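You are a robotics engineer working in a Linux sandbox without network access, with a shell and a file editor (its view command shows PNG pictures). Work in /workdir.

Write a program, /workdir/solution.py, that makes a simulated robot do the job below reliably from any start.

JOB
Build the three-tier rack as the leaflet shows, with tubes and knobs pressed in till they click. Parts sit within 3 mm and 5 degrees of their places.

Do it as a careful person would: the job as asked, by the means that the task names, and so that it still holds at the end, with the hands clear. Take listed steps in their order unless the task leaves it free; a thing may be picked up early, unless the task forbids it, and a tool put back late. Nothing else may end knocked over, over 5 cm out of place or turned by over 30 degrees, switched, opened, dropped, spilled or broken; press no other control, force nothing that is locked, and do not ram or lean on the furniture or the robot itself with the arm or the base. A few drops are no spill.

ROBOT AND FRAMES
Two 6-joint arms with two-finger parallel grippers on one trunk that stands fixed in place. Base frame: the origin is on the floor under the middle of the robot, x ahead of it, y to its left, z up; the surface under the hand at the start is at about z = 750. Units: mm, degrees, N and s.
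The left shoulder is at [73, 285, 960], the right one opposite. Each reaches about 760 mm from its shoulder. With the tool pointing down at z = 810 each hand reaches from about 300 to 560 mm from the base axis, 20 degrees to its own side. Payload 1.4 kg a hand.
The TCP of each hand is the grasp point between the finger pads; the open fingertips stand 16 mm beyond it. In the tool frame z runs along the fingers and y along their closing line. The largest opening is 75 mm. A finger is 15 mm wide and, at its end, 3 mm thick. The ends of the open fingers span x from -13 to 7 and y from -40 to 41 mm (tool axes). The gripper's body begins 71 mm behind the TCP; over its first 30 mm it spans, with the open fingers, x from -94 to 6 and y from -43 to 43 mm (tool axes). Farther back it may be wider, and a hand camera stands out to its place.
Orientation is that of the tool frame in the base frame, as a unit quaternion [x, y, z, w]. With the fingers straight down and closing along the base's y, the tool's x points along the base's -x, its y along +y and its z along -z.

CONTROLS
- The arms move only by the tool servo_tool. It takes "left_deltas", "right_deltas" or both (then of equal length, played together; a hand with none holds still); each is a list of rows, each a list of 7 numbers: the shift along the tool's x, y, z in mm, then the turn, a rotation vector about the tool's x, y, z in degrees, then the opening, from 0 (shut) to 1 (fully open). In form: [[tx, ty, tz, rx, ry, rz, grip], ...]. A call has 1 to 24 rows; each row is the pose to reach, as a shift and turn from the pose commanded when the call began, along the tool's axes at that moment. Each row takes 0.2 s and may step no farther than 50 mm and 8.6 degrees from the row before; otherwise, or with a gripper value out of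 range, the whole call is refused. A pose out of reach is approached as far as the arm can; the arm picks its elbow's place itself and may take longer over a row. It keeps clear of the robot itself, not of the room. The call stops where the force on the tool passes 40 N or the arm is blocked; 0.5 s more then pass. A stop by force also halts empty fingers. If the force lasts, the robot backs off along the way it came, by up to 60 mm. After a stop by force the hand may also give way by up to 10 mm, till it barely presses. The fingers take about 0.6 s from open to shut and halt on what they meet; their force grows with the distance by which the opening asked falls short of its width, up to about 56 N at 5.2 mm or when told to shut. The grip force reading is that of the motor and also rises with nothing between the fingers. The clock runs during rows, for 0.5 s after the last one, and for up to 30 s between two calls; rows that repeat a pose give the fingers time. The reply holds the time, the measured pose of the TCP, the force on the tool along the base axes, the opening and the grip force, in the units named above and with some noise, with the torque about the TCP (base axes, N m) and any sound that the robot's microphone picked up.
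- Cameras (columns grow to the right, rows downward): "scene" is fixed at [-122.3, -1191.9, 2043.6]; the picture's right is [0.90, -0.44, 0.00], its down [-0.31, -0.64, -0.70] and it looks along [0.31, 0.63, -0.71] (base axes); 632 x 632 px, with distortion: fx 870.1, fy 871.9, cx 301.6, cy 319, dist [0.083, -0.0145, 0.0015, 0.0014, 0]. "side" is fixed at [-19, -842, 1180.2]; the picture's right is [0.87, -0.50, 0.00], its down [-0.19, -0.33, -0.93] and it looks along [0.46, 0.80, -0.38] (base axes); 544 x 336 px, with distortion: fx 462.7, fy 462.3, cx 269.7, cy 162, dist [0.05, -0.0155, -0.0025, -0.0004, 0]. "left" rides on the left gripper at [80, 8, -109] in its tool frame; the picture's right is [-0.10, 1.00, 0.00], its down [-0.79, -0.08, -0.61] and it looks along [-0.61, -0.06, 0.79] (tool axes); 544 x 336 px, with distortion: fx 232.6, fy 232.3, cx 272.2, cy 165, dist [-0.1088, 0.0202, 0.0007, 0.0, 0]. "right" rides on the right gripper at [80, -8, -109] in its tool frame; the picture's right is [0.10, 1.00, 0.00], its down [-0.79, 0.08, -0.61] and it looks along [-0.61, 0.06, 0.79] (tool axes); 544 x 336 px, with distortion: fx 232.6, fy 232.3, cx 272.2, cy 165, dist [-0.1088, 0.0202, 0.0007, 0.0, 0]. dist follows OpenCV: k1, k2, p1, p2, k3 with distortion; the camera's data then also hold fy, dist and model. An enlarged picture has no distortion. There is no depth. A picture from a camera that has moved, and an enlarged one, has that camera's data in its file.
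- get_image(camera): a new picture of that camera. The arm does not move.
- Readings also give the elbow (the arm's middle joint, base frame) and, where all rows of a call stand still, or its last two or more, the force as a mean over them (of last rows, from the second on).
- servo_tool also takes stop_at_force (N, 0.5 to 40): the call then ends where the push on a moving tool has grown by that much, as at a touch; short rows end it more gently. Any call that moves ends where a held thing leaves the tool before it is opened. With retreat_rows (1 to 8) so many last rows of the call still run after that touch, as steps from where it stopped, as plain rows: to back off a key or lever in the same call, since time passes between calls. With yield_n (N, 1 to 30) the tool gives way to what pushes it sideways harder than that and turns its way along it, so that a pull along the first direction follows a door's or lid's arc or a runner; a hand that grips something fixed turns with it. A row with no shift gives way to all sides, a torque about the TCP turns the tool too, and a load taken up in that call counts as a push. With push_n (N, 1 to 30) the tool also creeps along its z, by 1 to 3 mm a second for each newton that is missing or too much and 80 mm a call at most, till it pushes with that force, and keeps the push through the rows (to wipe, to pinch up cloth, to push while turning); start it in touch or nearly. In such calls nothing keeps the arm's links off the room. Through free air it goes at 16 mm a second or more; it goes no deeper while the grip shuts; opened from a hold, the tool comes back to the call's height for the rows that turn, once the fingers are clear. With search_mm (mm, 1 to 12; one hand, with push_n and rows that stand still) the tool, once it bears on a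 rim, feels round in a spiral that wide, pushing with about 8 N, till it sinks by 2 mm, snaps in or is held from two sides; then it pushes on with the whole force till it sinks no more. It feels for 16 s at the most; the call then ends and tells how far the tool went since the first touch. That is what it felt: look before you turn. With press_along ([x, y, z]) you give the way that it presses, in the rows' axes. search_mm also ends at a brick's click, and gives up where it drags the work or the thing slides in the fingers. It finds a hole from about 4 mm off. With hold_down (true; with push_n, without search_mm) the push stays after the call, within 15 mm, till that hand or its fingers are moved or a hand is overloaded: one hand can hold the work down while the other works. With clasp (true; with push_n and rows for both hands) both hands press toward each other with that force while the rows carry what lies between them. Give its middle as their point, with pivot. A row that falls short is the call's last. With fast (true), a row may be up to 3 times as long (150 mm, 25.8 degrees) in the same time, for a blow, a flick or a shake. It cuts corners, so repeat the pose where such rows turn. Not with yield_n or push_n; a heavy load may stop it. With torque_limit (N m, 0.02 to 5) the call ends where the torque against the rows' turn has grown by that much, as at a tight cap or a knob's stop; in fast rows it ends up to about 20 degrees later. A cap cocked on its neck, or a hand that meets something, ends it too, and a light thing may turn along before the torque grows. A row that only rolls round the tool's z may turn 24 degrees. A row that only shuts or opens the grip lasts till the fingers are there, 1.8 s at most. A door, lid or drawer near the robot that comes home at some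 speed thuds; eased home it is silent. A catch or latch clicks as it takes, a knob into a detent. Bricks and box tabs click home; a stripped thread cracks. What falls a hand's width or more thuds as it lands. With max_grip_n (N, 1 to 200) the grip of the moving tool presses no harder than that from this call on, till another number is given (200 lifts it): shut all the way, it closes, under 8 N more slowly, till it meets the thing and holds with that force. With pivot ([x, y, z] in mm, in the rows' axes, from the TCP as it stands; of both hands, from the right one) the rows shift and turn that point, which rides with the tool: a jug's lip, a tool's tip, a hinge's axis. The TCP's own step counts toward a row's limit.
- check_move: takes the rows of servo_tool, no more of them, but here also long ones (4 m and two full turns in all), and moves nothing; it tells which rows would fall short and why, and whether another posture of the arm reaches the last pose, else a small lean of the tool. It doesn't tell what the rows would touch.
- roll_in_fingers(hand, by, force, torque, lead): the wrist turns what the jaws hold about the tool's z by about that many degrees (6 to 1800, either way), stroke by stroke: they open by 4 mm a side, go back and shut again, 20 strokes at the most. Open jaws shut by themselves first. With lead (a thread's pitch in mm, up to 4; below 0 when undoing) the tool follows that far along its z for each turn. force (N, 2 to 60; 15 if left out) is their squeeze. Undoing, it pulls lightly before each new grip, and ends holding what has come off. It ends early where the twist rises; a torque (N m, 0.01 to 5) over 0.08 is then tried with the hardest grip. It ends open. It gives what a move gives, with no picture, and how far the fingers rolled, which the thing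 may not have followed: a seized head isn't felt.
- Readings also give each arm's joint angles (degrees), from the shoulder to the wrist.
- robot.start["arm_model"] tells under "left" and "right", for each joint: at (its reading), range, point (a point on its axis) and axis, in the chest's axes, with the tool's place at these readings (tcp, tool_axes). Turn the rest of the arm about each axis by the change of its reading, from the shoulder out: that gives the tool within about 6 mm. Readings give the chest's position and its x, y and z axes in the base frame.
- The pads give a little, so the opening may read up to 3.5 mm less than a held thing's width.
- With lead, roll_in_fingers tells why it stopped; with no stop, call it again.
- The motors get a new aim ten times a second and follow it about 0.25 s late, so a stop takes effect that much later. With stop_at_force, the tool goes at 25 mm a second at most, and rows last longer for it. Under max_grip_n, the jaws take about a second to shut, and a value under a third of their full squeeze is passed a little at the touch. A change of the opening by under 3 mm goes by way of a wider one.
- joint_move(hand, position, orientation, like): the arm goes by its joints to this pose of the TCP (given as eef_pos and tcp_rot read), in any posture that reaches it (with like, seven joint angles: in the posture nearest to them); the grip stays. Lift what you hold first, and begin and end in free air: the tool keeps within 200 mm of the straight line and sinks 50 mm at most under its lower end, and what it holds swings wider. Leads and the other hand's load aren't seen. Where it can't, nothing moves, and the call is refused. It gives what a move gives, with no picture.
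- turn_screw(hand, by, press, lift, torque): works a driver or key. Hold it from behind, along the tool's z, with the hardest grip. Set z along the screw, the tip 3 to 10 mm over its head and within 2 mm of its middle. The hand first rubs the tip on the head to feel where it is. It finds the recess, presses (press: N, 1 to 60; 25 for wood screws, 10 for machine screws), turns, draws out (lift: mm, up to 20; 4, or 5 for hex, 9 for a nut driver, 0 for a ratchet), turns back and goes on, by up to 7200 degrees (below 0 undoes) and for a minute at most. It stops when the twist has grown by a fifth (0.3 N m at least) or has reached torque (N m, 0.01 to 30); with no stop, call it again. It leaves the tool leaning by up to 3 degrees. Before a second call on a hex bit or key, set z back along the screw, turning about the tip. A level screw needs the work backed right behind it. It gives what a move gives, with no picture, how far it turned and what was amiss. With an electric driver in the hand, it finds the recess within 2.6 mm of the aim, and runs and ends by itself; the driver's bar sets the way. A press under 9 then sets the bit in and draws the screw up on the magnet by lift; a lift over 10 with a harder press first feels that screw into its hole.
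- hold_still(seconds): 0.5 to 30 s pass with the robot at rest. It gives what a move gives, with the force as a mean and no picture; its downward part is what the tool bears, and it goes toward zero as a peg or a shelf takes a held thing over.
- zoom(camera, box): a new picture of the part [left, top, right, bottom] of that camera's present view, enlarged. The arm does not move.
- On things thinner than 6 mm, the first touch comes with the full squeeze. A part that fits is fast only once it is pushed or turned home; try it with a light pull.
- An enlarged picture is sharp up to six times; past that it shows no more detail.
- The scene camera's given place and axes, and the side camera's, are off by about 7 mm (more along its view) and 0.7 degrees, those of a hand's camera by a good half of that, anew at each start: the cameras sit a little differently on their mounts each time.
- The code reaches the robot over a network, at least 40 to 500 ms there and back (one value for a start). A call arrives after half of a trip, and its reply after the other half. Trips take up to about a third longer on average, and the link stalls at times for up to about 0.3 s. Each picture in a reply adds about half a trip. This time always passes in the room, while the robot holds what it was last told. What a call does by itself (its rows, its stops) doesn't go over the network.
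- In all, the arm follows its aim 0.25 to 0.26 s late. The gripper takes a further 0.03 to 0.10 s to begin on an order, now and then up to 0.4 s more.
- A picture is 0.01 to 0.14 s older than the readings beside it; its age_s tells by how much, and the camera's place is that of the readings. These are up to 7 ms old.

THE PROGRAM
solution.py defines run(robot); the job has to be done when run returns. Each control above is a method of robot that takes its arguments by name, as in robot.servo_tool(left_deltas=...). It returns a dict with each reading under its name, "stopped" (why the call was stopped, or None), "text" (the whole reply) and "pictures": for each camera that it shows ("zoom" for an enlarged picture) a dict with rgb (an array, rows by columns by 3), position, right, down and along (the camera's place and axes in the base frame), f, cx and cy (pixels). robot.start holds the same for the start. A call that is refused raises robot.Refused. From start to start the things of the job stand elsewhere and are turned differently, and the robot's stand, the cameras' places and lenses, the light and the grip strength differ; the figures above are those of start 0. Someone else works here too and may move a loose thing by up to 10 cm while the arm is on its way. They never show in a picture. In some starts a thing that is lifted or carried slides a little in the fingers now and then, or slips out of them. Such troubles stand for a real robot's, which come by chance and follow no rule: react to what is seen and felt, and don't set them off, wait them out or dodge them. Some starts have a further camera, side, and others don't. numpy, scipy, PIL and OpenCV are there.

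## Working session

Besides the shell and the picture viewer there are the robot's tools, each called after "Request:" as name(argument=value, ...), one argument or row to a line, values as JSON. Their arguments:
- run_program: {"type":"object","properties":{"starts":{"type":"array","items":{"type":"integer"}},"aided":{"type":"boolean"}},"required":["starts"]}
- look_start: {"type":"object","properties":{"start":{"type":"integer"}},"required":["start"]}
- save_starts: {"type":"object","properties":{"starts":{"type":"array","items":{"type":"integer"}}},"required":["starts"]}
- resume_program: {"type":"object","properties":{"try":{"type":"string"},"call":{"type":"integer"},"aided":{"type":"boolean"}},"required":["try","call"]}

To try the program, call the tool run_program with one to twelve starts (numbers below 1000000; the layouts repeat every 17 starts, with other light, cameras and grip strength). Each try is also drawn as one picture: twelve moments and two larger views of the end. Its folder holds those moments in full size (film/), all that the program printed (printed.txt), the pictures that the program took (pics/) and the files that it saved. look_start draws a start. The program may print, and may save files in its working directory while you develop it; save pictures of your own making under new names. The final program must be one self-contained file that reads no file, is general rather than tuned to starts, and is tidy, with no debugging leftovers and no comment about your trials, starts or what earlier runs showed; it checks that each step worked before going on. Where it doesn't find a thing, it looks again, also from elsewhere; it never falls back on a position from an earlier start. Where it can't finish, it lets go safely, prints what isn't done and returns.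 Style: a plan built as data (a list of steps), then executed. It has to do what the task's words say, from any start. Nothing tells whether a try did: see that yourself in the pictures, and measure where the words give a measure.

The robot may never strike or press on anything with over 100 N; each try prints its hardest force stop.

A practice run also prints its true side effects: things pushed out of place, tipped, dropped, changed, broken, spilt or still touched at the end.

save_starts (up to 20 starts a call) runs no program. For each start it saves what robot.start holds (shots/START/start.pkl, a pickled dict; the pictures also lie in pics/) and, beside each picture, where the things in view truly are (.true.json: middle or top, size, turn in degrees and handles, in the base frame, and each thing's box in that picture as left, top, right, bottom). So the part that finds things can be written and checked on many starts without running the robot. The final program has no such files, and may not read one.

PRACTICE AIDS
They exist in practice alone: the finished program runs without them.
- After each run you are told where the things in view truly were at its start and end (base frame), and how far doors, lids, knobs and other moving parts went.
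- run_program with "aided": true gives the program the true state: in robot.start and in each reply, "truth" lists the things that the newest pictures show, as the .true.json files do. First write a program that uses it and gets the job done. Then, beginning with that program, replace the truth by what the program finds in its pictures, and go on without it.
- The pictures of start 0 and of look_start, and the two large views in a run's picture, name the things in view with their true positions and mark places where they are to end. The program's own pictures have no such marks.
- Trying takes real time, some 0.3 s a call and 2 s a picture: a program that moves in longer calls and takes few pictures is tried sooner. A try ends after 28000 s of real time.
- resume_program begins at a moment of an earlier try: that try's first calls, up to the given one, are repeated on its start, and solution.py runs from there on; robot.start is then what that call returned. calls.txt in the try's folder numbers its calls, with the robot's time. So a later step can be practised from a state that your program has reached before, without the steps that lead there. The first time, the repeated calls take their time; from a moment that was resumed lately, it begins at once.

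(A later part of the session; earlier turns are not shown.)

```bash
cd /workdir; ls; wc -l src/*; cat dev.cfg; cat build.sh; ls runs | tail -15; ls /tmp/w 2>/dev/null
```

```text
__pycache__
an1.py
an2.py
an3.py
an4.py
armerr.pkl
b1.py
b2.py
b3.py
b4.py
b5.py
b6.py
bench.sh
build.sh
c1.py
c2.py
c3.py
c4.py
c5.py
c6.py
cal1.py
cal2.py
cal3.py
cal4.py
cases
cov1.py
cs.py
dev.cfg
dry.py
dryall.sh
dryref.pkl
e1.py
e2.py
e3.py
e4.py
e5.py
ed.py
fake.py
fu.py
geo.py
harvest.py
kin.py
kin0.py
lint.py
log.txt
mk.sh
mont.py
pics
q1.py
q2.py
rp.py
runs
s1.py
s2.py
s3.py
s4.py
s5.py
shapes0.py
shots
solution.py
src
src_017
st.py
start0
t1.py
top.py
tr.py
v
x1.py
x2.py
xlib.py
    28 src/a_head.py
   123 src/b_frames.py
   213 src/c_shapes.py
   107 src/c_tkinds.py
   393 src/d_vision.py
   276 src/e_arm.py
   128 src/f_room.py
   354 src/g_bench.py
   222 src/h_plan.py
   133 src/i_fitting.py
   245 src/j_job.py
   128 src/z_dev.py
  2350 total
stop=99
#!/bin/bash
# build.sh [final]
cd /workdir
if [ "$1" = final ]; then cat src/[a-y]_*.py > solution.py; else cat src/*.py > solution.py; fi
python3 -m py_compile solution.py
017_start22
017_start26
017_start27
017_start29
018_start18
018_start19
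018_start21
018_start23
018_start24
018_start25
018_start28
018_start31
018_start32
018_start33
019_start0
a.txt
a1.py
b.txt
b2.py
b3.py
blocked.py
body.py
e.py
log.txt
map.png
o.png
rec.pkl
rr.py
sync.py
sync2.py
t.py
```

```bash
cd /workdir; cat src/a_head.py src/b_frames.py src/c_shapes.py src/c_tkinds.py
```

```text
"""Build the three-tier rack of the leaflet with two soft arms.

The hand cameras find the parts by fitting their known outlines to the pictures.
One hand carries a part while both cameras watch it being lined up with its seat.
Lengths are in mm, angles in degrees, forces in N; a pose is a 4 x 4 matrix.
"""
import contextlib
import itertools
import math
from collections import namedtuple

import cv2
import numpy as np
from scipy.linalg import block_diag
from scipy.optimize import least_squares
from scipy.sparse.csgraph import dijkstra
from scipy.spatial import ConvexHull, KDTree
from scipy.spatial.transform import Rotation

TABLE = 750.0
RAD = math.pi / 180
UP = np.array([0.0, 0.0, 1.0])


class Trouble(Exception):
    """Something did not work out; the step that met it looks again and starts over."""


# ---------------------------------------------------------------- poses

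def move(x=0.0, y=0.0, z=0.0):
    return np.array([[1, 0, 0, x], [0, 1, 0, y], [0, 0, 1, z], [0, 0, 0, 1.0]])


def rx(angle):
    c, s = math.cos(angle * RAD), math.sin(angle * RAD)
    return np.array([[1, 0, 0, 0], [0, c, -s, 0], [0, s, c, 0], [0, 0, 0, 1]])


def ry(angle):
    c, s = math.cos(angle * RAD), math.sin(angle * RAD)
    return np.array([[c, 0, s, 0], [0, 1, 0, 0], [-s, 0, c, 0], [0, 0, 0, 1]])


def rz(angle):
    c, s = math.cos(angle * RAD), math.sin(angle * RAD)
    return np.array([[c, -s, 0, 0], [s, c, 0, 0], [0, 0, 1, 0], [0, 0, 0, 1]])


def make_pose(axes, origin):
    pose = np.eye(4)
    pose[:3, :3], pose[:3, 3] = axes, origin
    return pose


def inv(pose):
    return make_pose(pose[:3, :3].T, -pose[:3, :3].T @ pose[:3, 3])


def apply(pose, points):
    return np.asarray(points, float) @ pose[:3, :3].T + pose[:3, 3]


def nudge(pose, change):
    """Shift a pose by change[:3] and turn it about its own origin by the rotation vector change[3:]."""
    turn = cv2.Rodrigues(np.asarray(change[3:], float) * RAD)[0]
    return make_pose(turn @ pose[:3, :3], pose[:3, 3] + change[:3])


def offset(pose, base):
    """The change that nudges base into pose."""
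    turn = Rotation.from_matrix(pose[:3, :3] @ base[:3, :3].T).as_rotvec(degrees=True)
    return np.r_[pose[:3, 3] - base[:3, 3], turn]


def norm(vector):
    return np.linalg.norm(vector, axis=-1)


def bearing(vector):
    return math.atan2(vector[1], vector[0]) / RAD


def angle_between(a, b):
    return math.acos(np.clip(a @ b / (norm(a) * norm(b)), -1, 1)) / RAD


def spread(*sigmas):
    return np.diag(np.square(np.array(sigmas, float)))


def pointing(heading, lean):
    """Tool axes with the fingers down, leaning towards the heading and closing across it."""
    return rz(heading) @ ry(180 - lean)


# ---------------------------------------------------------------- kinematics

JOINT_LOW = np.array([-148, -88, 30, -88, 2, -118.0])
JOINT_HIGH = np.array([148, 118, 160, 88, 178, 118.0])
UPPER_ARM, FOREARM, FOREARM_BEND = 264.0, math.hypot(60, 245), math.atan2(60, 245)
WRIST_TO_TOOL = move(44, 0, 166.3)


def arm_base(side):
    """side is +1 for the left arm and -1 for the right one."""
    return np.array([60.0, 300.0 * side, 960.0])


def chain(side, q):
    """The frames of the six joints, and last that of the tool."""
    links = (move(*arm_base(side)) @ rz(-side * q[0]), move(x=20) @ ry(q[1]), move(z=UPPER_ARM) @ ry(q[2]),
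             move(-60, 0, 245) @ ry(q[3]), move(z=74) @ rx(-side * q[4]), ry(q[5]), rx(90 * side) @ WRIST_TO_TOOL)
    return list(itertools.accumulate(links, np.matmul))


def forward(side, q):
    return chain(side, q)[-1]


def jacobian(side, q):
    """How the tool shifts (mm) and turns (degrees) for each degree of each joint."""
    f = chain(side, q)
    axes = np.array([-side * f[0][:3, 2], f[1][:3, 1], f[2][:3, 1], f[3][:3, 1], -side * f[4][:3, 0], f[5][:3, 1]])
    levers = f[6][:3, 3] - np.array([joint[:3, 3] for joint in f[:6]])
    return np.vstack([np.cross(axes, levers).T * RAD, axes.T])


def inverse(side, pose):
    """The joint angles for a tool pose, or None where it is too far away."""
    x, y, z = pose[:3, 3] - pose[:3, :3] @ WRIST_TO_TOOL[:3, 3] - arm_base(side)
    heading = math.atan2(y, x)
    local = rz(-heading / RAD) @ pose
    lean = math.atan2(local[0, 2], local[2, 2]) % math.tau
    out, up = math.hypot(x, y) - 20 - 74 * math.sin(lean), z - 74 * math.cos(lean)
    cosine = (out ** 2 + up ** 2 - UPPER_ARM ** 2 - FOREARM ** 2) / (2 * UPPER_ARM * FOREARM)
    if abs(cosine) > 1:
        return None
    bend = math.acos(cosine)
    shoulder = math.atan2(out, up) - math.atan2(FOREARM * math.sin(bend), UPPER_ARM + FOREARM * cosine)
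    elbow = bend + FOREARM_BEND
    swing = math.acos(min(1.0, max(-1.0, -side * local[1, 2])))
    roll = math.atan2(-side * local[1, 0], local[1, 1])
    return np.array([-side * heading, shoulder, elbow, lean - shoulder - elbow, swing, roll]) / RAD


def joint_room(q):
    """Degrees left to the nearest end of a joint's range."""
    return -90.0 if q is None else min((q - JOINT_LOW).min(), (JOINT_HIGH - q).min())


# ---------------------------------------------------------------- shapes of the parts and of the gripper

class Solid:
    """A convex body, kept as corners, as points halfway between them and as a fixed number of bounding planes."""
    PLANES = 16

    def __init__(self, corners):
        self.corners = np.array(corners, float)
        planes = np.unique(ConvexHull(self.corners).equations.round(4), axis=0)
        self.planes = planes[np.arange(self.PLANES) % len(planes)]
        self.middle = self.corners.mean(0)
        self.radius = norm(self.corners - self.middle).max()
        self.skin = np.array([(a + b) / 2 for a, b in itertools.combinations_with_replacement(self.corners, 2)])


def box(*extents):
    return list(itertools.product(*extents))


def arc(radius, z, centre=(0, 0), count=12, start=0, sweep=360):
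    a = np.linspace(start, start + sweep, count + 1) * RAD
    return np.c_[centre[0] + radius * np.cos(a), centre[1] + radius * np.sin(a), np.full(count + 1, float(z))]


def rounded_rectangle(half_x, half_y, radius, z):
    corners = [arc(radius, z, (sx * (half_x - radius), sy * (half_y - radius)), 4, 90 * i, 90)
               for i, (sx, sy) in enumerate(((1, 1), (-1, 1), (-1, -1), (1, -1)))]
    return np.vstack(corners + [corners[0][:1]])


class Shape:
    """Sharp edges, round sides whose outline depends on the viewpoint, and solids that hide and collide."""

    def __init__(self, spacing):
        self.spacing = spacing
        self.points, self.tangents = np.zeros((0, 3)), np.zeros((0, 3))
        self.sides, self.solids = [], []

    def line(self, corners, spacing=None):
        corners = np.array(corners, float)
        legs = np.diff(corners, axis=0)
        ends = np.r_[0, np.cumsum(norm(legs))]
        count = max(1, round(ends[-1] / (spacing or self.spacing)))
        along = (np.arange(count) + 0.5) * ends[-1] / count
        leg = np.searchsorted(ends, along) - 1
        tangents = legs[leg] / norm(legs[leg])[:, None]
        self.points = np.vstack([self.points, corners[leg] + tangents * (along - ends[leg])[:, None]])
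        self.tangents = np.vstack([self.tangents, tangents])

    def circle(self, radius, z, centre=(0, 0), count=20):
        ring = arc(radius, z, centre, count)[:-1]
        self.points = np.vstack([self.points, ring])
        self.tangents = np.vstack([self.tangents, np.cross(UP, ring - [*centre, z]) / radius])

    def round_side(self, centre, low, high, count, quadrant=None):
        """low and high are (radius, z); with a quadrant it is only the rounded corner of a box."""
        self.sides.append((np.array(centre, float), low, high, count, quadrant))
        if quadrant is None:
            self.solid(np.vstack([arc(*low, centre)[:-1], arc(*high, centre)[:-1]]))

    def solid(self, corners):
        self.solids.append(Solid(corners))

    def walls(self, half_x, half_y, thickness, bottom, top):
        for s in (1, -1):
            self.solid(box((s * (half_x - thickness), s * half_x), (3.5 - half_y, half_y - 3.5), (bottom, top)))
            self.solid(box((3.5 - half_x, half_x - 3.5), (s * (half_y - thickness), s * half_y), (bottom, top)))
        self.solid(box((2 - half_x, half_x - 2), (2 - half_y, half_y - 2), (bottom, bottom + 3)))

    def edges(self, eye):
        """Points on all edges as they run for this eye, hidden or not, and their tangents."""
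        points, tangents = [self.points], [self.tangents]
        for centre, (r0, z0), (r1, z1), count, quadrant in self.sides:
            towards = eye[:2] - centre
            cosine = (r0 + (r1 - r0) * (eye[2] - z0) / (z1 - z0)) / norm(towards)
            for sign in (1, -1) if abs(cosine) < 1 else ():
                a = math.atan2(towards[1], towards[0]) + sign * math.acos(cosine)
                out = np.array([math.cos(a), math.sin(a)])
                if quadrant is None or (out * quadrant).min() > 0:
                    start, run = np.r_[centre + r0 * out, z0], np.r_[(r1 - r0) * out, z1 - z0]
                    points.append(start + np.outer((np.arange(count) + 0.5) / count, run))
                    tangents.append(np.tile(run / norm(run), (count, 1)))
        return np.vstack(points), np.vstack(tangents)

    def finish(self):
        """Derive the corners, some points inside (for colour) and a cloud of points all over (for collisions)."""
        self.corners = np.vstack([solid.corners for solid in self.solids])
        self.middle = (self.corners.min(0) + self.corners.max(0)) / 2
        self.radius = norm(self.corners - self.middle).max()
        self.bounds = Solid(box(*zip(self.corners.min(0), self.corners.max(0))))
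        cloud, chance = [self.corners], np.random.default_rng(0)
        for solid in self.solids:
            count = round(ConvexHull(solid.corners).area / 120) + 1
            cloud.append(chance.dirichlet(np.full(len(solid.corners), 0.15), count) @ solid.corners)
        inside = self.middle + 0.85 * (np.vstack(cloud[1:]) - self.middle)
        self.inside = inside[np.linspace(0, len(inside) - 1, 30).astype(int)]
        cloud = np.vstack(cloud + [self.points])
        self.cloud = cloud[np.unique(np.round(cloud / 5), axis=0, return_index=True)[1]]
        return self


POSTS = [(85.5 * sx, 39.0 * sy) for sx in (1, -1) for sy in (1, -1)]
TRAY_HEIGHT, FOOT_HEIGHT, TUBE_LENGTH, PIN_LENGTH, STUB_LENGTH = 38.0, 8.0, 75.0, 12.0, 14.0


def tray_shape(feet):
    """The origin is level with the tops of the posts; x is the long way."""
    shape = Shape(4)
    shape.line(rounded_rectangle(74.8, 54.8, 6.3, -0.45))
    shape.line(rounded_rectangle(72.2, 52.2, 3.7, -0.45))
    shape.line(rounded_rectangle(74.8, 54.8, 6.3, -36.7))
    shape.walls(74.8, 54.8, 2.6, -TRAY_HEIGHT, -0.45)
    for post in POSTS:
        shape.round_side(post, (11.5, -TRAY_HEIGHT), (11.5, 0), 8)
        shape.circle(11.5, 0, post, 24)
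        shape.circle(11.5, -TRAY_HEIGHT, post, 16)
        shape.circle(6.5, 0, post, 16)
        if feet:
            shape.round_side(post, (10, -TRAY_HEIGHT - FOOT_HEIGHT), (10, -TRAY_HEIGHT), 1)
        sx, sy = np.sign(post)
        for x in (2.7 * sx, 5.3 * sx):
            shape.line([(x, 47.2 * sy, -32), (x, 47.2 * sy, -5.4)])
        shape.solid(box((2.7 * sx, 5.3 * sx), (47.2 * sy, 52.2 * sy), (-TRAY_HEIGHT, -3.4)))
    return shape.finish()


def stub(shape):
    shape.round_side((0, 0), (4.9, 1 - STUB_LENGTH), (4.9, 0), 6)
    shape.circle(4.9, 1 - STUB_LENGTH, count=16)


def tube_shape():
    """The origin is where the white body meets the stub below it."""
    shape = Shape(3)
    stub(shape)
    shape.round_side((0, 0), (7, 0), (7, TUBE_LENGTH), 24)
    shape.circle(7, 0, count=24)
    shape.circle(7, TUBE_LENGTH, count=24)
    shape.round_side((0, 0), (4, TUBE_LENGTH), (4, TUBE_LENGTH + 9.8), 4)
    shape.round_side((0, 0), (4, TUBE_LENGTH + 9.8), (2.4, TUBE_LENGTH + PIN_LENGTH), 1)
    shape.circle(2.4, TUBE_LENGTH + PIN_LENGTH, count=8)
    return shape.finish()


def knob_shape():
    """The origin is where the head meets the stub below it."""
    shape = Shape(2)
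    stub(shape)
    shape.round_side((0, 0), (9, 0), (9, 13.7), 8)
    shape.round_side((0, 0), (9, 13.7), (6.1, 18), 3)
    shape.circle(9, 0, count=24)
    shape.circle(6.1, 18, count=16)
    return shape.finish()


def divider_shape():
    """The origin is the middle of the flat lower edge; y is the long way."""
    shape = Shape(3)
    half = [(48.1, 0), (51, 4.2), (51, 32), (22, 46)]
    contour = half + [(-y, z) for y, z in half[::-1]]
    for x in (1.9, -1.9):
        shape.line([(x, y, z) for y, z in contour + contour[:1]])
    for y, z in contour:
        shape.line([(1.9, y, z), (-1.9, y, z)], 2)
    shape.solid([(x, y, z) for x in (1.9, -1.9) for y, z in contour])
    return shape.finish()


def cup_shape():
    """The origin is the middle of the bottom; the hook is on the side of +x."""
    shape = Shape(2.5)
    shape.line(rounded_rectangle(20, 23, 4.6, 44.7))
    shape.line(rounded_rectangle(17.5, 20.5, 2.1, 44.7))
    shape.line(rounded_rectangle(20, 23, 4.6, 1.2))
    shape.walls(20, 23, 2.5, 0, 44.7)
    for sx, sy in itertools.product((1, -1), repeat=2):
        shape.round_side((15.4 * sx, 18.4 * sy), (4.6, 2), (4.6, 43.7), 14, (sx, sy))
    for y in (16, -16):
        shape.line([(17.4, y, 47.9), (28, y, 47.9), (28, y, 33.2), (25.3, y, 33.2), (25.3, y, 45.3), (20, y, 45.3)], 2)
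    for x, z in ((17.4, 47.9), (28, 47.9), (28, 33.2)):
        shape.line([(x, -16, z), (x, 16, z)])
    shape.solid(box((17.4, 28), (-16, 16), (45.3, 47.9)))
    shape.solid(box((25.3, 28), (-16, 16), (33.2, 47.9)))
    return shape.finish()


FINGER = [Solid([(x, y, z) for x, z, thickness in corners for y in (0, thickness)]) for corners in (
    [(6.5, 12.8, 2.5), (-7, 15.6, 2.5), (-32, -16, 6.3), (7.7, -16, 6.3)],
    [(-32, -16, 6.3), (7.7, -16, 6.3), (-76, -64, 26), (8, -64, 26)])]
HAND_BODY = [Solid(box((-94, 7), (-45, 45), (-101, -62))), Solid(box((-85, -5), (-38, 38), (-205, -101))),
             Solid(box((-5, 95), (-20, 20), (-150, -125)))]
CAMERA_BODY = Solid(apply(move(92, 0, -124) @ ry(-38), box((-15, 15), (-23, 23), (-15, 15))))


def finger_poses(opening):
    return [move(y=opening / 2), move(y=-opening / 2) @ np.diag([1.0, -1, 1, 1])]


def fingers_shape(opening):
    """The outline of the fingers as their own camera sees them."""
    shape = Shape(2)
    for pose in finger_poses(opening):
        shape.line(apply(pose, [(8, 21.5, -52.6), (7.7, 6.2, -15.6), (6.5, 2, 12.8), (6.5, 0, 12.8),
                                (-7, 0, 15.6), (-36.5, 0.75, -22)]))
    return shape


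def gripper_solids(opening):
    """The gripper as (solid, pose in the tool frame), fingers first."""
    fingers = [(solid, pose) for pose in finger_poses(opening) for solid in FINGER]
    return fingers + [(solid, np.eye(4)) for solid in HAND_BODY + [CAMERA_BODY]]


# ---------------------------------------------------------------- the kinds of part, how to grasp them, and the plan

Colour = namedtuple("Colour", "tint leeway shade")      # log(red / green), log(blue / green); lightness against the table
Grasp = namedtuple("Grasp", "pose width opening release cost")  # the tool in the part's frame; openings to come and go with
Step = namedtuple("Step", "action kind tier needed", defaults=[True])   # a method of Builder; the tier that the part goes onto

LEANS = (-8, 2, 12, 21, 26, 31, 37, 44)
TIER = TRAY_HEIGHT + TUBE_LENGTH
TABLE_COLOUR = Colour((0, 0), (0.13, 0.15), (0.5, 9))


def pinch(point, heading, lean, width, opening, reach=8.0, cost=0.0, release=None):
    """A grasp that has this point of the part between the pads, so far beyond the TCP."""
    pose = move(*point) @ pointing(heading, lean) @ move(z=-reach)
    return Grasp(pose, width, opening, release or opening, cost + ((lean - 22) / 16) ** 2)


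def tray_grasps():
    walls = [((73.5 * s, y, -20), 90) for s in (1, -1) for y in (0, 14, -14)]
    walls += [((x, 53.5 * s, -20), 0) for s in (1, -1) for x in (32, -32, 50, -50)]
    return [pinch(point, heading + turn, lean, 3, 24, cost=(math.hypot(*point[:2]) - 60) / 40 + abs(point[1] * heading) / 2500)
            for point, heading in walls for turn in (0, 180) for lean in LEANS]


def divider_grasps():
    return [pinch((0, 0, 31), heading, lean, 4, 22) for heading in (90, -90) for lean in LEANS]


def tube_grasps():
    return [pinch((0, 0, 54), heading, lean, 14, 34, reach=3) for heading in range(0, 360, 20) for lean in LEANS]


def knob_grasps():
    return [pinch((0, 0, 13.5), heading, lean, 18, opening, cost=(36 - opening) / 8)
            for heading in range(0, 360, 20) for lean in LEANS for opening in (36, 28)]


def cup_grasps():
    walls = [((-18.75, 0), 90), ((-11, 21.75), 0), ((-11, -21.75), 0)]
    return [pinch((*point, 36), heading + turn, lean, 2.5, 20, release=12)
            for point, heading in walls for turn in (0, 180) for lean in (*LEANS, 50)]


class Kind:
    """What is known of one kind of part.

    period: the turn about its z after which it looks the same (0 if round).
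    stand: the height of its origin over what it stands on.
    seats: its places in the frame of its tier's tray.
    entry, depth, leeway: the points that enter first, how far they go in, and how far off they may be in x and y.
    cell, shortlist: the spacing of the places where it is looked for, and how many of them are tried.
    wobble: by how much it may be tilted as it stands.
    aside: how far beside its seat it is lined up, where the cameras see it better.
    lookalikes: turns after which it could be mistaken for itself.
    """

    def __init__(self, name, shape, colour, count, grasps, period, stand, weight, seats, entry, depth, leeway,
                 clicks=False, cell=5, shortlist=700, wobble=1.0, aside=0.0, lookalikes=()):
        self.name, self.shape, self.colour, self.count, self.grasps = name, shape, colour, count, grasps
        self.period, self.stand, self.weight, self.seats = period, stand, weight, seats
        self.entry, self.depth, self.leeway, self.clicks = np.array(entry, float), depth, np.array(leeway), clicks
        self.cell, self.shortlist, self.wobble, self.aside = cell, shortlist, wobble, aside
        self.lookalikes = [np.eye(4), *lookalikes]

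    def twins(self):
        """The turns about its z that leave it the same."""
        return [rz(angle) for angle in range(0, 360, self.period or 20)]

    def standing(self):
        step = int(np.clip(600 / self.shape.radius, 6, 15))
        return [move(z=self.stand) @ rz(angle) for angle in range(0, self.period or 1, step)]


def tray_kind(name, colour, feet=False):
    return Kind(name, tray_shape(feet), colour, 1, tray_grasps(), 180, TRAY_HEIGHT + FOOT_HEIGHT * feet, 1.0,
                [move(z=TIER)], [(*post, -TRAY_HEIGHT) for post in POSTS], PIN_LENGTH, (1.3, 1.3), cell=7, shortlist=350,
                wobble=2.5)


GREEN = tray_kind("green tray", Colour((-0.28, -0.17), (0.2, 0.16), (0.2, 9)), feet=True)
PINK = tray_kind("pink tray", Colour((0.52, 0.14), (0.3, 0.16), (0.2, 9)))
CREAM = tray_kind("cream tray", Colour((0.04, -0.2), (0.09, 0.14), (0.4, 9)))
TRAYS = [GREEN, PINK, CREAM]
DIVIDER = Kind("divider", divider_shape(), Colour((0.22, -1.3), (0.2, 0.65), (0.2, 9)), 3, divider_grasps(), 180, 0.0, 0.2,
               [move(z=3 - TRAY_HEIGHT)], [(0, 49, 0), (0, -49, 0)], 31.6, (0.7, 1.8), cell=4)
TUBE = Kind("tube", tube_shape(), Colour((0, 0), (0.14, 0.16), (0.55, 9)), 8, tube_grasps(), 0, STUB_LENGTH + 4, 0.2,
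            [move(*post) for post in POSTS], [(0, 0, -STUB_LENGTH)], STUB_LENGTH, (1.0, 1.0), True, 4, 30000)
KNOB = Kind("knob", knob_shape(), Colour((-0.02, 0.05), (0.16, 0.2), (0.1, 0.75)), 4, knob_grasps(), 0, STUB_LENGTH, 0.1,
            [move(*post) for post in POSTS], [(0, 0, -STUB_LENGTH)], STUB_LENGTH, (1.0, 1.0), True, 3, 30000)
CUP = Kind("cup", cup_shape(), Colour((-0.45, 0.38), (0.35, 0.28), (0.05, 9)), 2, cup_grasps(), 360, 0.0, 0.25,
           [rz(angle) @ move(-96.2, 0, -45.3) for angle in (0, 180)], [(26.6, 16, 33.2), (26.6, -16, 33.2)], 12.1, (1.0, 1.5),
           cell=4, shortlist=300, wobble=6.0, aside=24.0, lookalikes=[rz(90), rz(180), rz(270)])
KINDS = [*TRAYS, CUP, DIVIDER, TUBE, KNOB]

PLAN = [
    Step("clear_site", CUP, 2, needed=False), Step("clear_site", KNOB, 2, needed=False),
    Step("found_rack", GREEN, 0),                                           # leaflet, step 1
    Step("lay_ready", CUP, 2, needed=False), Step("lay_ready", KNOB, 2, needed=False),
    Step("fill_seat", DIVIDER, 0), *[Step("fill_seat", TUBE, 0)] * 4,       # step 2
    Step("fill_seat", PINK, 0),                                             # step 3
    Step("fill_seat", DIVIDER, 1), *[Step("fill_seat", TUBE, 1)] * 4,       # step 4
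    Step("fill_seat", CREAM, 1),                                            # step 5
    Step("fill_seat", DIVIDER, 2), *[Step("fill_seat", KNOB, 2)] * 4,       # step 6
    *[Step("fill_seat", CUP, 2)] * 2,                                       # step 7
]
```

```bash
cd /workdir; cat src/d_vision.py
```

```text
# ---------------------------------------------------------------- seeing

class Node:
    """A pose relative to a parent (None is the base frame), with its uncertainty.

    drift is the uncertainty added before each look, for what may have happened since the last one.
    """

    def __init__(self, pose, cov, drift=0.0, parent=None):
        self.pose, self.cov, self.drift, self.parent = pose, cov, drift, parent

    def world(self):
        return self.parent.world() @ self.pose if self.parent else self.pose

    def lineage(self):
        return [self] + (self.parent.lineage() if self.parent else [])


def snapshot(nodes):
    return [(node, node.pose, node.cov) for node in nodes]


def restore(states):
    for node, pose, cov in states:
        node.pose, node.cov = pose, cov


def sigmoid(x):
    return 0.5 + 0.5 * np.tanh(x / 2)


class Lens:
    def __init__(self, picture):
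        self.size = np.array(picture["rgb"].shape[1::-1])
        self.focal = np.array([picture["f"], picture.get("fy", picture["f"])], np.float32)
        self.centre = np.array([picture["cx"], picture["cy"]], np.float32)
        self.distortion = picture.get("dist")

    def pixels(self, points):
        """Where points given in the camera's frame appear."""
        xy = points[..., :2] / np.maximum(points[..., 2:], 1)
        if self.distortion is not None:
            k1, k2, p1, p2 = (float(k) for k in self.distortion[:4])
            x, y = xy[..., 0], xy[..., 1]
            r2 = np.minimum(x * x + y * y, 3)
            gain = 1 + r2 * (k1 + k2 * r2) + 2 * (p1 * y + p2 * x)
            xy = np.stack([x * gain + p2 * r2, y * gain + p1 * r2], -1)
        return xy * self.focal + self.centre

    def covers(self, pixels, border=3):
        return ((pixels > border) & (pixels < self.size - 1 - border)).all(-1)


class View:
    """A picture with the hand that took it, the camera's place on that hand and the grippers in sight."""

    def __init__(self, picture, hand, mount, grippers=(), balance=None):
        self.lens, self.hand, self.mount, self.grippers = Lens(picture), hand, mount, list(grippers)
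        self.image = cv2.GaussianBlur(picture["rgb"].astype(np.float32), (0, 0), 0.7)
        self.light = self.image.mean(2)
        self.ambient = cv2.GaussianBlur(self.light, (0, 0), 6) + 20
        logs = np.log(self.image + 6)
        tint = logs[..., ::2] - logs[..., 1:2]
        self.cast, self.grey = balance or self.table_look(tint)
        self.tint, self.contours = tint - self.cast, None

    def table_look(self, tint):
        """The colour cast and the table's lightness: most of the bright and pale pixels belong to the grey table."""
        pale = tint[::3, ::3][self.light[::3, ::3] > np.median(self.light)]
        counts, a, b = np.histogram2d(*pale.T, bins=40, range=[(-0.3, 0.3)] * 2)
        i, j = np.unravel_index(cv2.GaussianBlur(counts, (0, 0), 2).argmax(), counts.shape)
        cast = np.array([a[i:i + 2].mean(), b[j:j + 2].mean()], np.float32)
        grey = self.light[(norm(tint - cast) < 0.1) & (self.light > 0.3 * np.percentile(self.light, 98))]
        return cast, np.percentile(grey if len(grey) > 500 else self.light, 65)

    def pose(self):
        return self.hand.pose @ self.mount

    def project(self, points):
        return self.lens.pixels(apply(inv(self.pose()), points))

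    def likeness(self, colour):
        """For each pixel, from 0 to 1, how much it looks like this colour."""
        match = sigmoid(6 * (1 - norm((self.tint - np.float32(colour.tint)) / np.float32(colour.leeway))))
        shade = self.light / self.grey
        return match * sigmoid((shade - colour.shade[0]) / 0.05) * sigmoid((colour.shade[1] - shade) / 0.05)

    def slopes(self, pixels, normals, reach):
        """Edge contrast along each normal, in whole pixels from -reach to reach."""
        steps = np.arange(-reach - 0.5, reach + 1, dtype=np.float32)[None, :, None]
        line = (pixels[:, None] + steps * normals[:, None]).astype(np.float32)
        across = (normals[:, None, ::-1] * [1.2, -1.2]).astype(np.float32)
        colours = sum(sample(self.image, line + k * across) for k in (-1, 0, 1)) / 3
        change = np.diff(colours, axis=1)
        shade = change.mean(2)
        tint = change - shade[..., None]
        return np.sqrt(shade ** 2 + 3 * (tint ** 2).sum(2)) / sample(self.ambient, line[:, 1:])

    def contour_maps(self):
        """For eight directions, how near each pixel is to an edge with that normal."""
        if self.contours is None:
            dx, dy = (cv2.Sobel(self.image, -1, *order) / (8 * self.ambient[..., None]) for order in ((1, 0), (0, 1)))
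            slopes = []
            for k in range(8):
                change = dx * math.cos(k * math.pi / 8) + dy * math.sin(k * math.pi / 8)
                shade = change.mean(2)
                slopes.append(np.sqrt(shade ** 2 + 3 * ((change - shade[..., None]) ** 2).sum(2)))
            knee = max(0.025, 3 * float(np.median(slopes[0])))
            clean = [np.maximum(slopes[k] - 1.3 * slopes[k - 4], 0) for k in range(8)]
            self.contours = np.array([cv2.GaussianBlur(cv2.dilate(s / (s + knee), np.ones((3, 3))), (0, 0), 1)
                                      for s in clean])
        return self.contours

    def clear_of(self, solids):
        """1 for the pixels that show none of these solids, else 0."""
        mask = np.ones(self.light.shape, np.uint8)
        for solid, pose in solids:
            corners = apply(inv(self.pose()) @ pose, solid.corners)
            outline = np.linspace(corners[:, None], corners[None], 5).reshape(-1, 3)
            outline = outline[outline[:, 2] > 0.45 * norm(outline)]
            if len(outline) > 2:
                cv2.fillConvexPoly(mask, cv2.convexHull(self.lens.pixels(outline).astype(np.int32)), 0)
        return cv2.erode(mask, np.ones((5, 5))).astype(np.float32)


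def sample(image, pixels):
    return cv2.remap(image, pixels[..., 0], pixels[..., 1], cv2.INTER_LINEAR, borderMode=cv2.BORDER_REPLICATE)


def hidden(points, eye, solids, slack=0.35):
    """Which points have one of the solids between them and the eye."""
    result = np.zeros(len(points), bool)
    rays = eye - points
    for solid, pose in solids:
        towards = apply(pose, solid.middle) - points
        share = np.clip((towards * rays).sum(1) / (rays * rays).sum(1), 0, 1)
        near = np.flatnonzero((norm(towards - share[:, None] * rays) < solid.radius + 1) & ~result)
        if len(near):
            planes = solid.planes @ inv(pose)
            height = points[near] @ planes[:, :3].T + planes[:, 3] + slack
            rate = rays[near] @ planes[:, :3].T + 1e-9
            cut = -height / rate
            result[near] = np.where(rate > 0, cut, 1).min(1) > np.where(rate < 0, cut, 0).max(1)
    return result


def solids_of(parts):
    return [(solid, pose) for part in parts for pose in [part.world()] for solid in part.shape.solids]


def outline(shape, pose, eye):
    """The edge points that a shape doesn't hide itself, their tangents and their weights; creases often don't show."""
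    points, tangents = shape.edges(apply(inv(pose), eye))
    world = apply(pose, points)
    beyond = world + 2.5 * (world - eye) / norm(world - eye)[:, None]
    covered, crease = np.split(hidden(np.vstack([world, beyond]), eye, [(solid, pose) for solid in shape.solids]), 2)
    return points[~covered], tangents[~covered], np.where(crease, 0.3, 1.0)[~covered]


class Trace:
    """The edges of one part in one view: where they should be, and the contrast around them."""

    def __init__(self, view, part, others):
        self.view, self.part = view, part
        pose, eye = part.world(), view.pose()[:3, 3]
        points, tangents, weights = outline(part.shape, pose, eye)
        world = apply(pose, points)
        keep = np.flatnonzero(world[:, 2] > part.sunk_to)
        self.whole = len(keep)
        keep = keep[view.lens.covers(view.project(world[keep]))]
        keep = keep[~hidden(world[keep], eye, others)]
        keep = keep[~hidden(world[keep], eye, view.grippers, -1.0)]
        self.points, self.tangents, self.weights = points[keep], tangents[keep], weights[keep]

    def linearise(self, nodes):
        """Find the pixels, the normals and how far the edges move along them as each node is nudged."""
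        view, pose = self.view, self.part.world()
        world = apply(pose, self.points)
        self.pixels = view.project(world)
        motion = np.stack([view.project(world + 0.1 * axis) - self.pixels for axis in np.eye(3)], 1) / 0.1
        run = np.einsum("ni,nij->nj", self.tangents @ pose[:3, :3].T, motion)
        self.normals = run[:, ::-1] * [-1, 1] / (norm(run)[:, None] + 1e-9)
        pull = np.einsum("nij,nj->ni", motion, self.normals)
        self.scale = float(np.median(norm(pull)))
        self.worth = self.weights * min(1, 50 / self.weights.sum())
        self.rows = np.zeros((len(world), 6 * len(nodes)))
        for node, sign in [(node, 1) for node in self.part.lineage()] + [(view.hand, -1)]:
            axes = node.parent.world()[:3, :3] if node.parent else np.eye(3)
            turn = np.cross(world - node.world()[:3, 3], pull) * RAD
            at = 6 * nodes.index(node)
            self.rows[:, at:at + 6] += sign * np.hstack([pull @ axes, turn @ axes])

    def measure(self, reach):
        """Note the strongest few edges along each normal."""
        self.reach = reach
        slope = self.view.slopes(self.pixels, self.normals, reach)
        knee = max(0.012, 2.5 * float(np.percentile(slope, 35)))
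        before, here, after = slope[:, :-2], slope[:, 1:-1], slope[:, 2:]
        peak = (here >= before) & (here > after)
        self.profile = np.where(peak, here ** 2 / (here ** 2 + knee ** 2), 0)
        places = np.arange(1 - reach, reach) + 0.5 * (before - after) / np.where(peak, before - 2 * here + after, -1e9)
        pull = self.profile * here ** 0.25
        strongest = np.argsort(-pull)[:, :7]
        self.places, self.strength, self.pull = (np.take_along_axis(a, strongest, 1) for a in (places, self.profile, pull))

    def match(self, expected, window):
        """The most likely edge near the expected place of each point: (place, strength)."""
        best = (self.pull * np.exp(-0.5 * ((self.places - expected[..., None]) / window) ** 2)).argmax(-1)
        rows = np.arange(len(self.points))
        return self.places[rows, best], self.strength[rows, best]

    def window(self, mm):
        return max(mm * self.scale, 0.6 + 0.5 * mm)

    def agreement(self, expected):
        """The share of the outline that lies on edges running its way, with all directions counting alike."""
        window = self.window(0.6)
        places, strength = self.match(expected, window / 2)
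        pixels = self.pixels + self.normals * expected[:, None]
        across = self.view.slopes(pixels, self.normals, 2).max(1)
        along = self.view.slopes(pixels, self.normals[:, ::-1] * [1, -1], 1).mean(1)
        found = (np.abs(places - expected) < window) & (strength > 0.4) & (across > 2.5 * along)
        direction = np.rint(np.arctan2(*self.normals.T) * 4 / math.pi).astype(int) % 4
        weights = self.weights / (np.bincount(direction, self.weights)[direction] + 6)
        return float(weights @ found / weights.sum())


def best_shift(traces, sigma, rank):
    """The shift of the whole outline that puts most of it on edges (or the runner-up, by rank)."""
    reach = traces[0].reach
    every = max(1, sum(len(t.points) for t in traces) // 160)
    normals = np.vstack([t.normals[::every] for t in traces]).astype(np.float32)
    blur = max(1.0, 0.7 * traces[0].scale)
    strength = np.vstack([(t.profile * t.weights[:, None])[::every] for t in traces])
    strength = cv2.GaussianBlur(strength, (int(3 * blur) * 2 + 1, 1), blur)
    steps = np.arange(2 - reach, reach - 1, max(1.0, 0.5 * blur), dtype=np.float32)
    shifts = np.stack(np.meshgrid(steps, steps), -1).reshape(-1, 2)
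    shifts = shifts[norm(shifts) < reach - 2]
    columns = np.rint(shifts @ normals.T).astype(int) + reach - 1
    score = strength[np.arange(len(normals)), columns].mean(1) * (1 - 0.03 * (norm(shifts) / sigma) ** 2)
    for _ in range(rank):
        score[norm(shifts - shifts[score.argmax()]) < 4 * blur] = -np.inf
    return shifts[score.argmax()]


class Fit:
    """Moves parts, what carries them and the cameras' hands till the outlines lie on the pictures' edges."""
    PASSES = (((3.0, 2.2), 1, 2), ((1.6, 1.1, 0.7), 40, 4), ((0.7, 0.5), 1, 3))    # windows, starts, rounds

    def __init__(self, views, parts, scenery=(), rank=0):
        self.views, self.parts, self.scenery = views, parts, [*parts, *(p for p in scenery if p not in parts)]
        self.nodes = list(dict.fromkeys([n for p in parts for n in p.lineage()] + [v.hand for v in views]))
        self.before, self.chance = snapshot(self.nodes), np.random.default_rng(0)
        self.prior = block_diag(*(node.cov + node.drift for node in self.nodes))
        self.information = np.linalg.inv(self.prior)
        self.trace()
        self.search(rank)
        for windows, starts, rounds in self.PASSES:
            for _ in range(rounds):
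                if self.refine(windows, starts) < 0.3 * windows[-1]:
                    break
        self.shares = {trace: trace.agreement(trace.rows @ self.step) for trace in self.traces}
        for i, node in enumerate(self.nodes):
            node.cov = self.posterior[6 * i:6 * i + 6, 6 * i:6 * i + 6]

    def trace(self):
        traces = [Trace(view, part, solids_of(p for p in self.scenery if p is not part))
                  for view in self.views for part in self.parts]
        self.traces = [trace for trace in traces if len(trace.points) >= 8]
        for trace in self.traces:
            trace.linearise(self.nodes)

    def moved(self):
        return np.concatenate([offset(node.pose, pose) for node, pose, _ in self.before])

    def solve(self, findings, moved, starts=1):
        """Least-squares steps and their covariances for findings (trace, places, weights) with a row for each start."""
        hessian, gradient = np.tile(self.information, (starts, 1, 1)), np.tile(-self.information @ moved, (starts, 1))
        for trace, places, weights in findings:
            weights = np.atleast_2d(weights * trace.worth / max(0.5, 0.35 * trace.scale) ** 2)
            hessian += (trace.rows.T * weights[:, None]) @ trace.rows
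            gradient += (weights * places) @ trace.rows
        cov = np.linalg.inv(hessian)
        return np.einsum("sij,sj->si", cov, gradient), cov

    def take(self, step):
        for node, change in zip(self.nodes, step.reshape(-1, 6)):
            node.pose = nudge(node.pose, change)

    def search(self, rank):
        """Slide each rigid group of outlines over its picture, as far as its uncertainty allows."""
        groups, findings = {}, []
        for trace in self.traces:
            groups.setdefault((trace.view, trace.part.lineage()[-1]), []).append(trace)
        for traces in groups.values():
            sigma = max(np.percentile(np.sqrt(((t.rows @ self.prior) * t.rows).sum(1)), 80) for t in traces)
            for trace in traces:
                trace.measure(int(np.clip(3 * sigma, 4, 80)) + 2)
            shift = best_shift(traces, sigma, rank)
            findings += [(t, t.normals @ shift, 0.03) for t in traces]
        self.take(self.solve(findings, self.moved())[0][0])

    def refine(self, windows, starts):
        """Draw the outlines to the edges within ever narrower windows, and keep the best of several scattered starts.

        Gives how far they moved.
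        """
        self.trace()
        moved = self.moved()
        scatter = np.linalg.cholesky(self.solve([(t, 0, 0.0006) for t in self.traces], moved)[1][0])
        steps = self.chance.normal(size=(starts, len(moved))) @ scatter.T * np.linspace(0, 1.5, starts)[:, None]
        for trace in self.traces:
            trace.measure(int(2.5 * trace.window(windows[0] + 2 * (starts > 1))) + 3)
        for mm in np.repeat(windows, 2):
            findings = []
            for trace in self.traces:
                expected, window = steps @ trace.rows.T, trace.window(mm)
                places, strength = trace.match(expected, window)
                findings.append((trace, places, strength / (1 + ((places - expected) / window) ** 2 / 2) ** 2))
            steps, cov = self.solve(findings, moved, starts)
        doubt = (((moved + steps) @ self.information) * (moved + steps)).sum(1)
        best = np.argmax(sum(weights @ trace.worth for trace, _, weights in findings) - 0.25 * doubt)
        self.step, self.posterior = steps[best], cov[best]
        self.take(self.step)
        return max([np.abs(trace.rows @ self.step).mean() / trace.scale for trace in self.traces], default=0.0)

    def quality(self, *parts):
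        """How well the outlines of these parts agree with the pictures, from 0 to 1."""
        traces = [trace for trace in self.traces if trace.part in parts]
        return sum(self.shares[t] * len(t.points) for t in traces) / (4 + sum(len(t.points) for t in traces))

    def shown(self, part):
        """The share of a part's outline that the best of the pictures shows."""
        return max([len(t.points) / t.whole for t in self.traces if t.part is part], default=0.0)

    def surprise(self):
        """By how many standard deviations the node that moved most did so."""
        moved = self.moved()
        return math.sqrt((moved * (self.information @ moved)).reshape(-1, 6).sum(1).max())


def colour_share(view, part):
    """How much of the part's area in the picture has the part's colour."""
    points = apply(part.world(), part.shape.inside)
    pixels = view.project(points)
    seen = view.lens.covers(pixels) & (points[:, 2] > part.sunk_to) & ~hidden(points, view.pose()[:3, 3], view.grippers, -1)
    if seen.sum() < 4:
        return 0.0
    return float(sample(view.likeness(part.kind.colour), pixels[seen][None].astype(np.float32)).mean())


def sightings(view, kind, postures, places, count):
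    """The best matches (score, pose) for a kind of part, tried in each posture at each place (x, y, z)."""
    shape, camera = kind.shape, view.pose()
    clear = view.clear_of(view.grippers)
    colour, contours = view.likeness(kind.colour) * clear, view.contour_maps()
    to_camera = camera[:3, :3].astype(np.float32)

    def spots(places, points):
        local = ((places - camera[:3, 3]) @ to_camera).astype(np.float32)[:, None] + (points @ to_camera).astype(np.float32)
        pixels = view.lens.pixels(local)
        x, y = np.clip(np.rint(pixels), 0, view.lens.size - 1).astype(int).transpose(2, 0, 1)
        return y, x, clear[y, x] * view.lens.covers(pixels)

    def colour_score(places, posture):
        y, x, seen = spots(places, apply(posture, shape.inside))
        return (colour[y, x] * seen).sum(1) / np.maximum(seen.sum(1), 0.7 * len(shape.inside))

    places = places[spots(places, apply(postures[0], shape.middle)[None])[2][:, 0] > 0]
    likely = np.max([colour_score(places, p) for p in postures[::max(1, len(postures) // 3)]], 0)
    order = np.argsort(-likely)[:kind.shortlist]
    places = places[order[likely[order] > 0.25]]
    scores = np.zeros((len(places), len(postures)))
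    tiles = np.unique(places[:, :2] // 120, axis=0, return_inverse=True)[1]
    for tile, (k, posture) in itertools.product(np.unique(tiles), enumerate(postures)):
        here = places[tiles == tile]
        pose = move(*here.mean(0)) @ posture
        points, tangents, weights = (a[::max(1, len(a) // 120)] for a in outline(shape, pose, camera[:3, 3]))
        run = view.project(apply(pose, points + tangents)) - view.project(apply(pose, points))
        bins = np.rint(np.arctan2(run[:, 0], -run[:, 1]) * 8 / math.pi).astype(int) % 8
        y, x, seen = spots(here, apply(posture, points))
        edges = (contours[bins, y, x] * seen) @ weights / np.maximum(seen @ weights, 0.7 * weights.sum())
        scores[tiles == tile, k] = edges * np.sqrt(colour_score(here, posture))
    found = []
    while len(found) < count and len(places) and scores.max() > 0.1:
        i, k = np.unravel_index(scores.argmax(), scores.shape)
        found.append((scores[i, k], move(*places[i]) @ postures[k]))
        close = norm(places - places[i]) < max(16, 0.3 * shape.radius)
        alike = [angle_between(p[:3, 0], postures[k][:3, 0]) < 25 for p in postures]
        scores[np.ix_(close, alike)] = 0
    return found
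```

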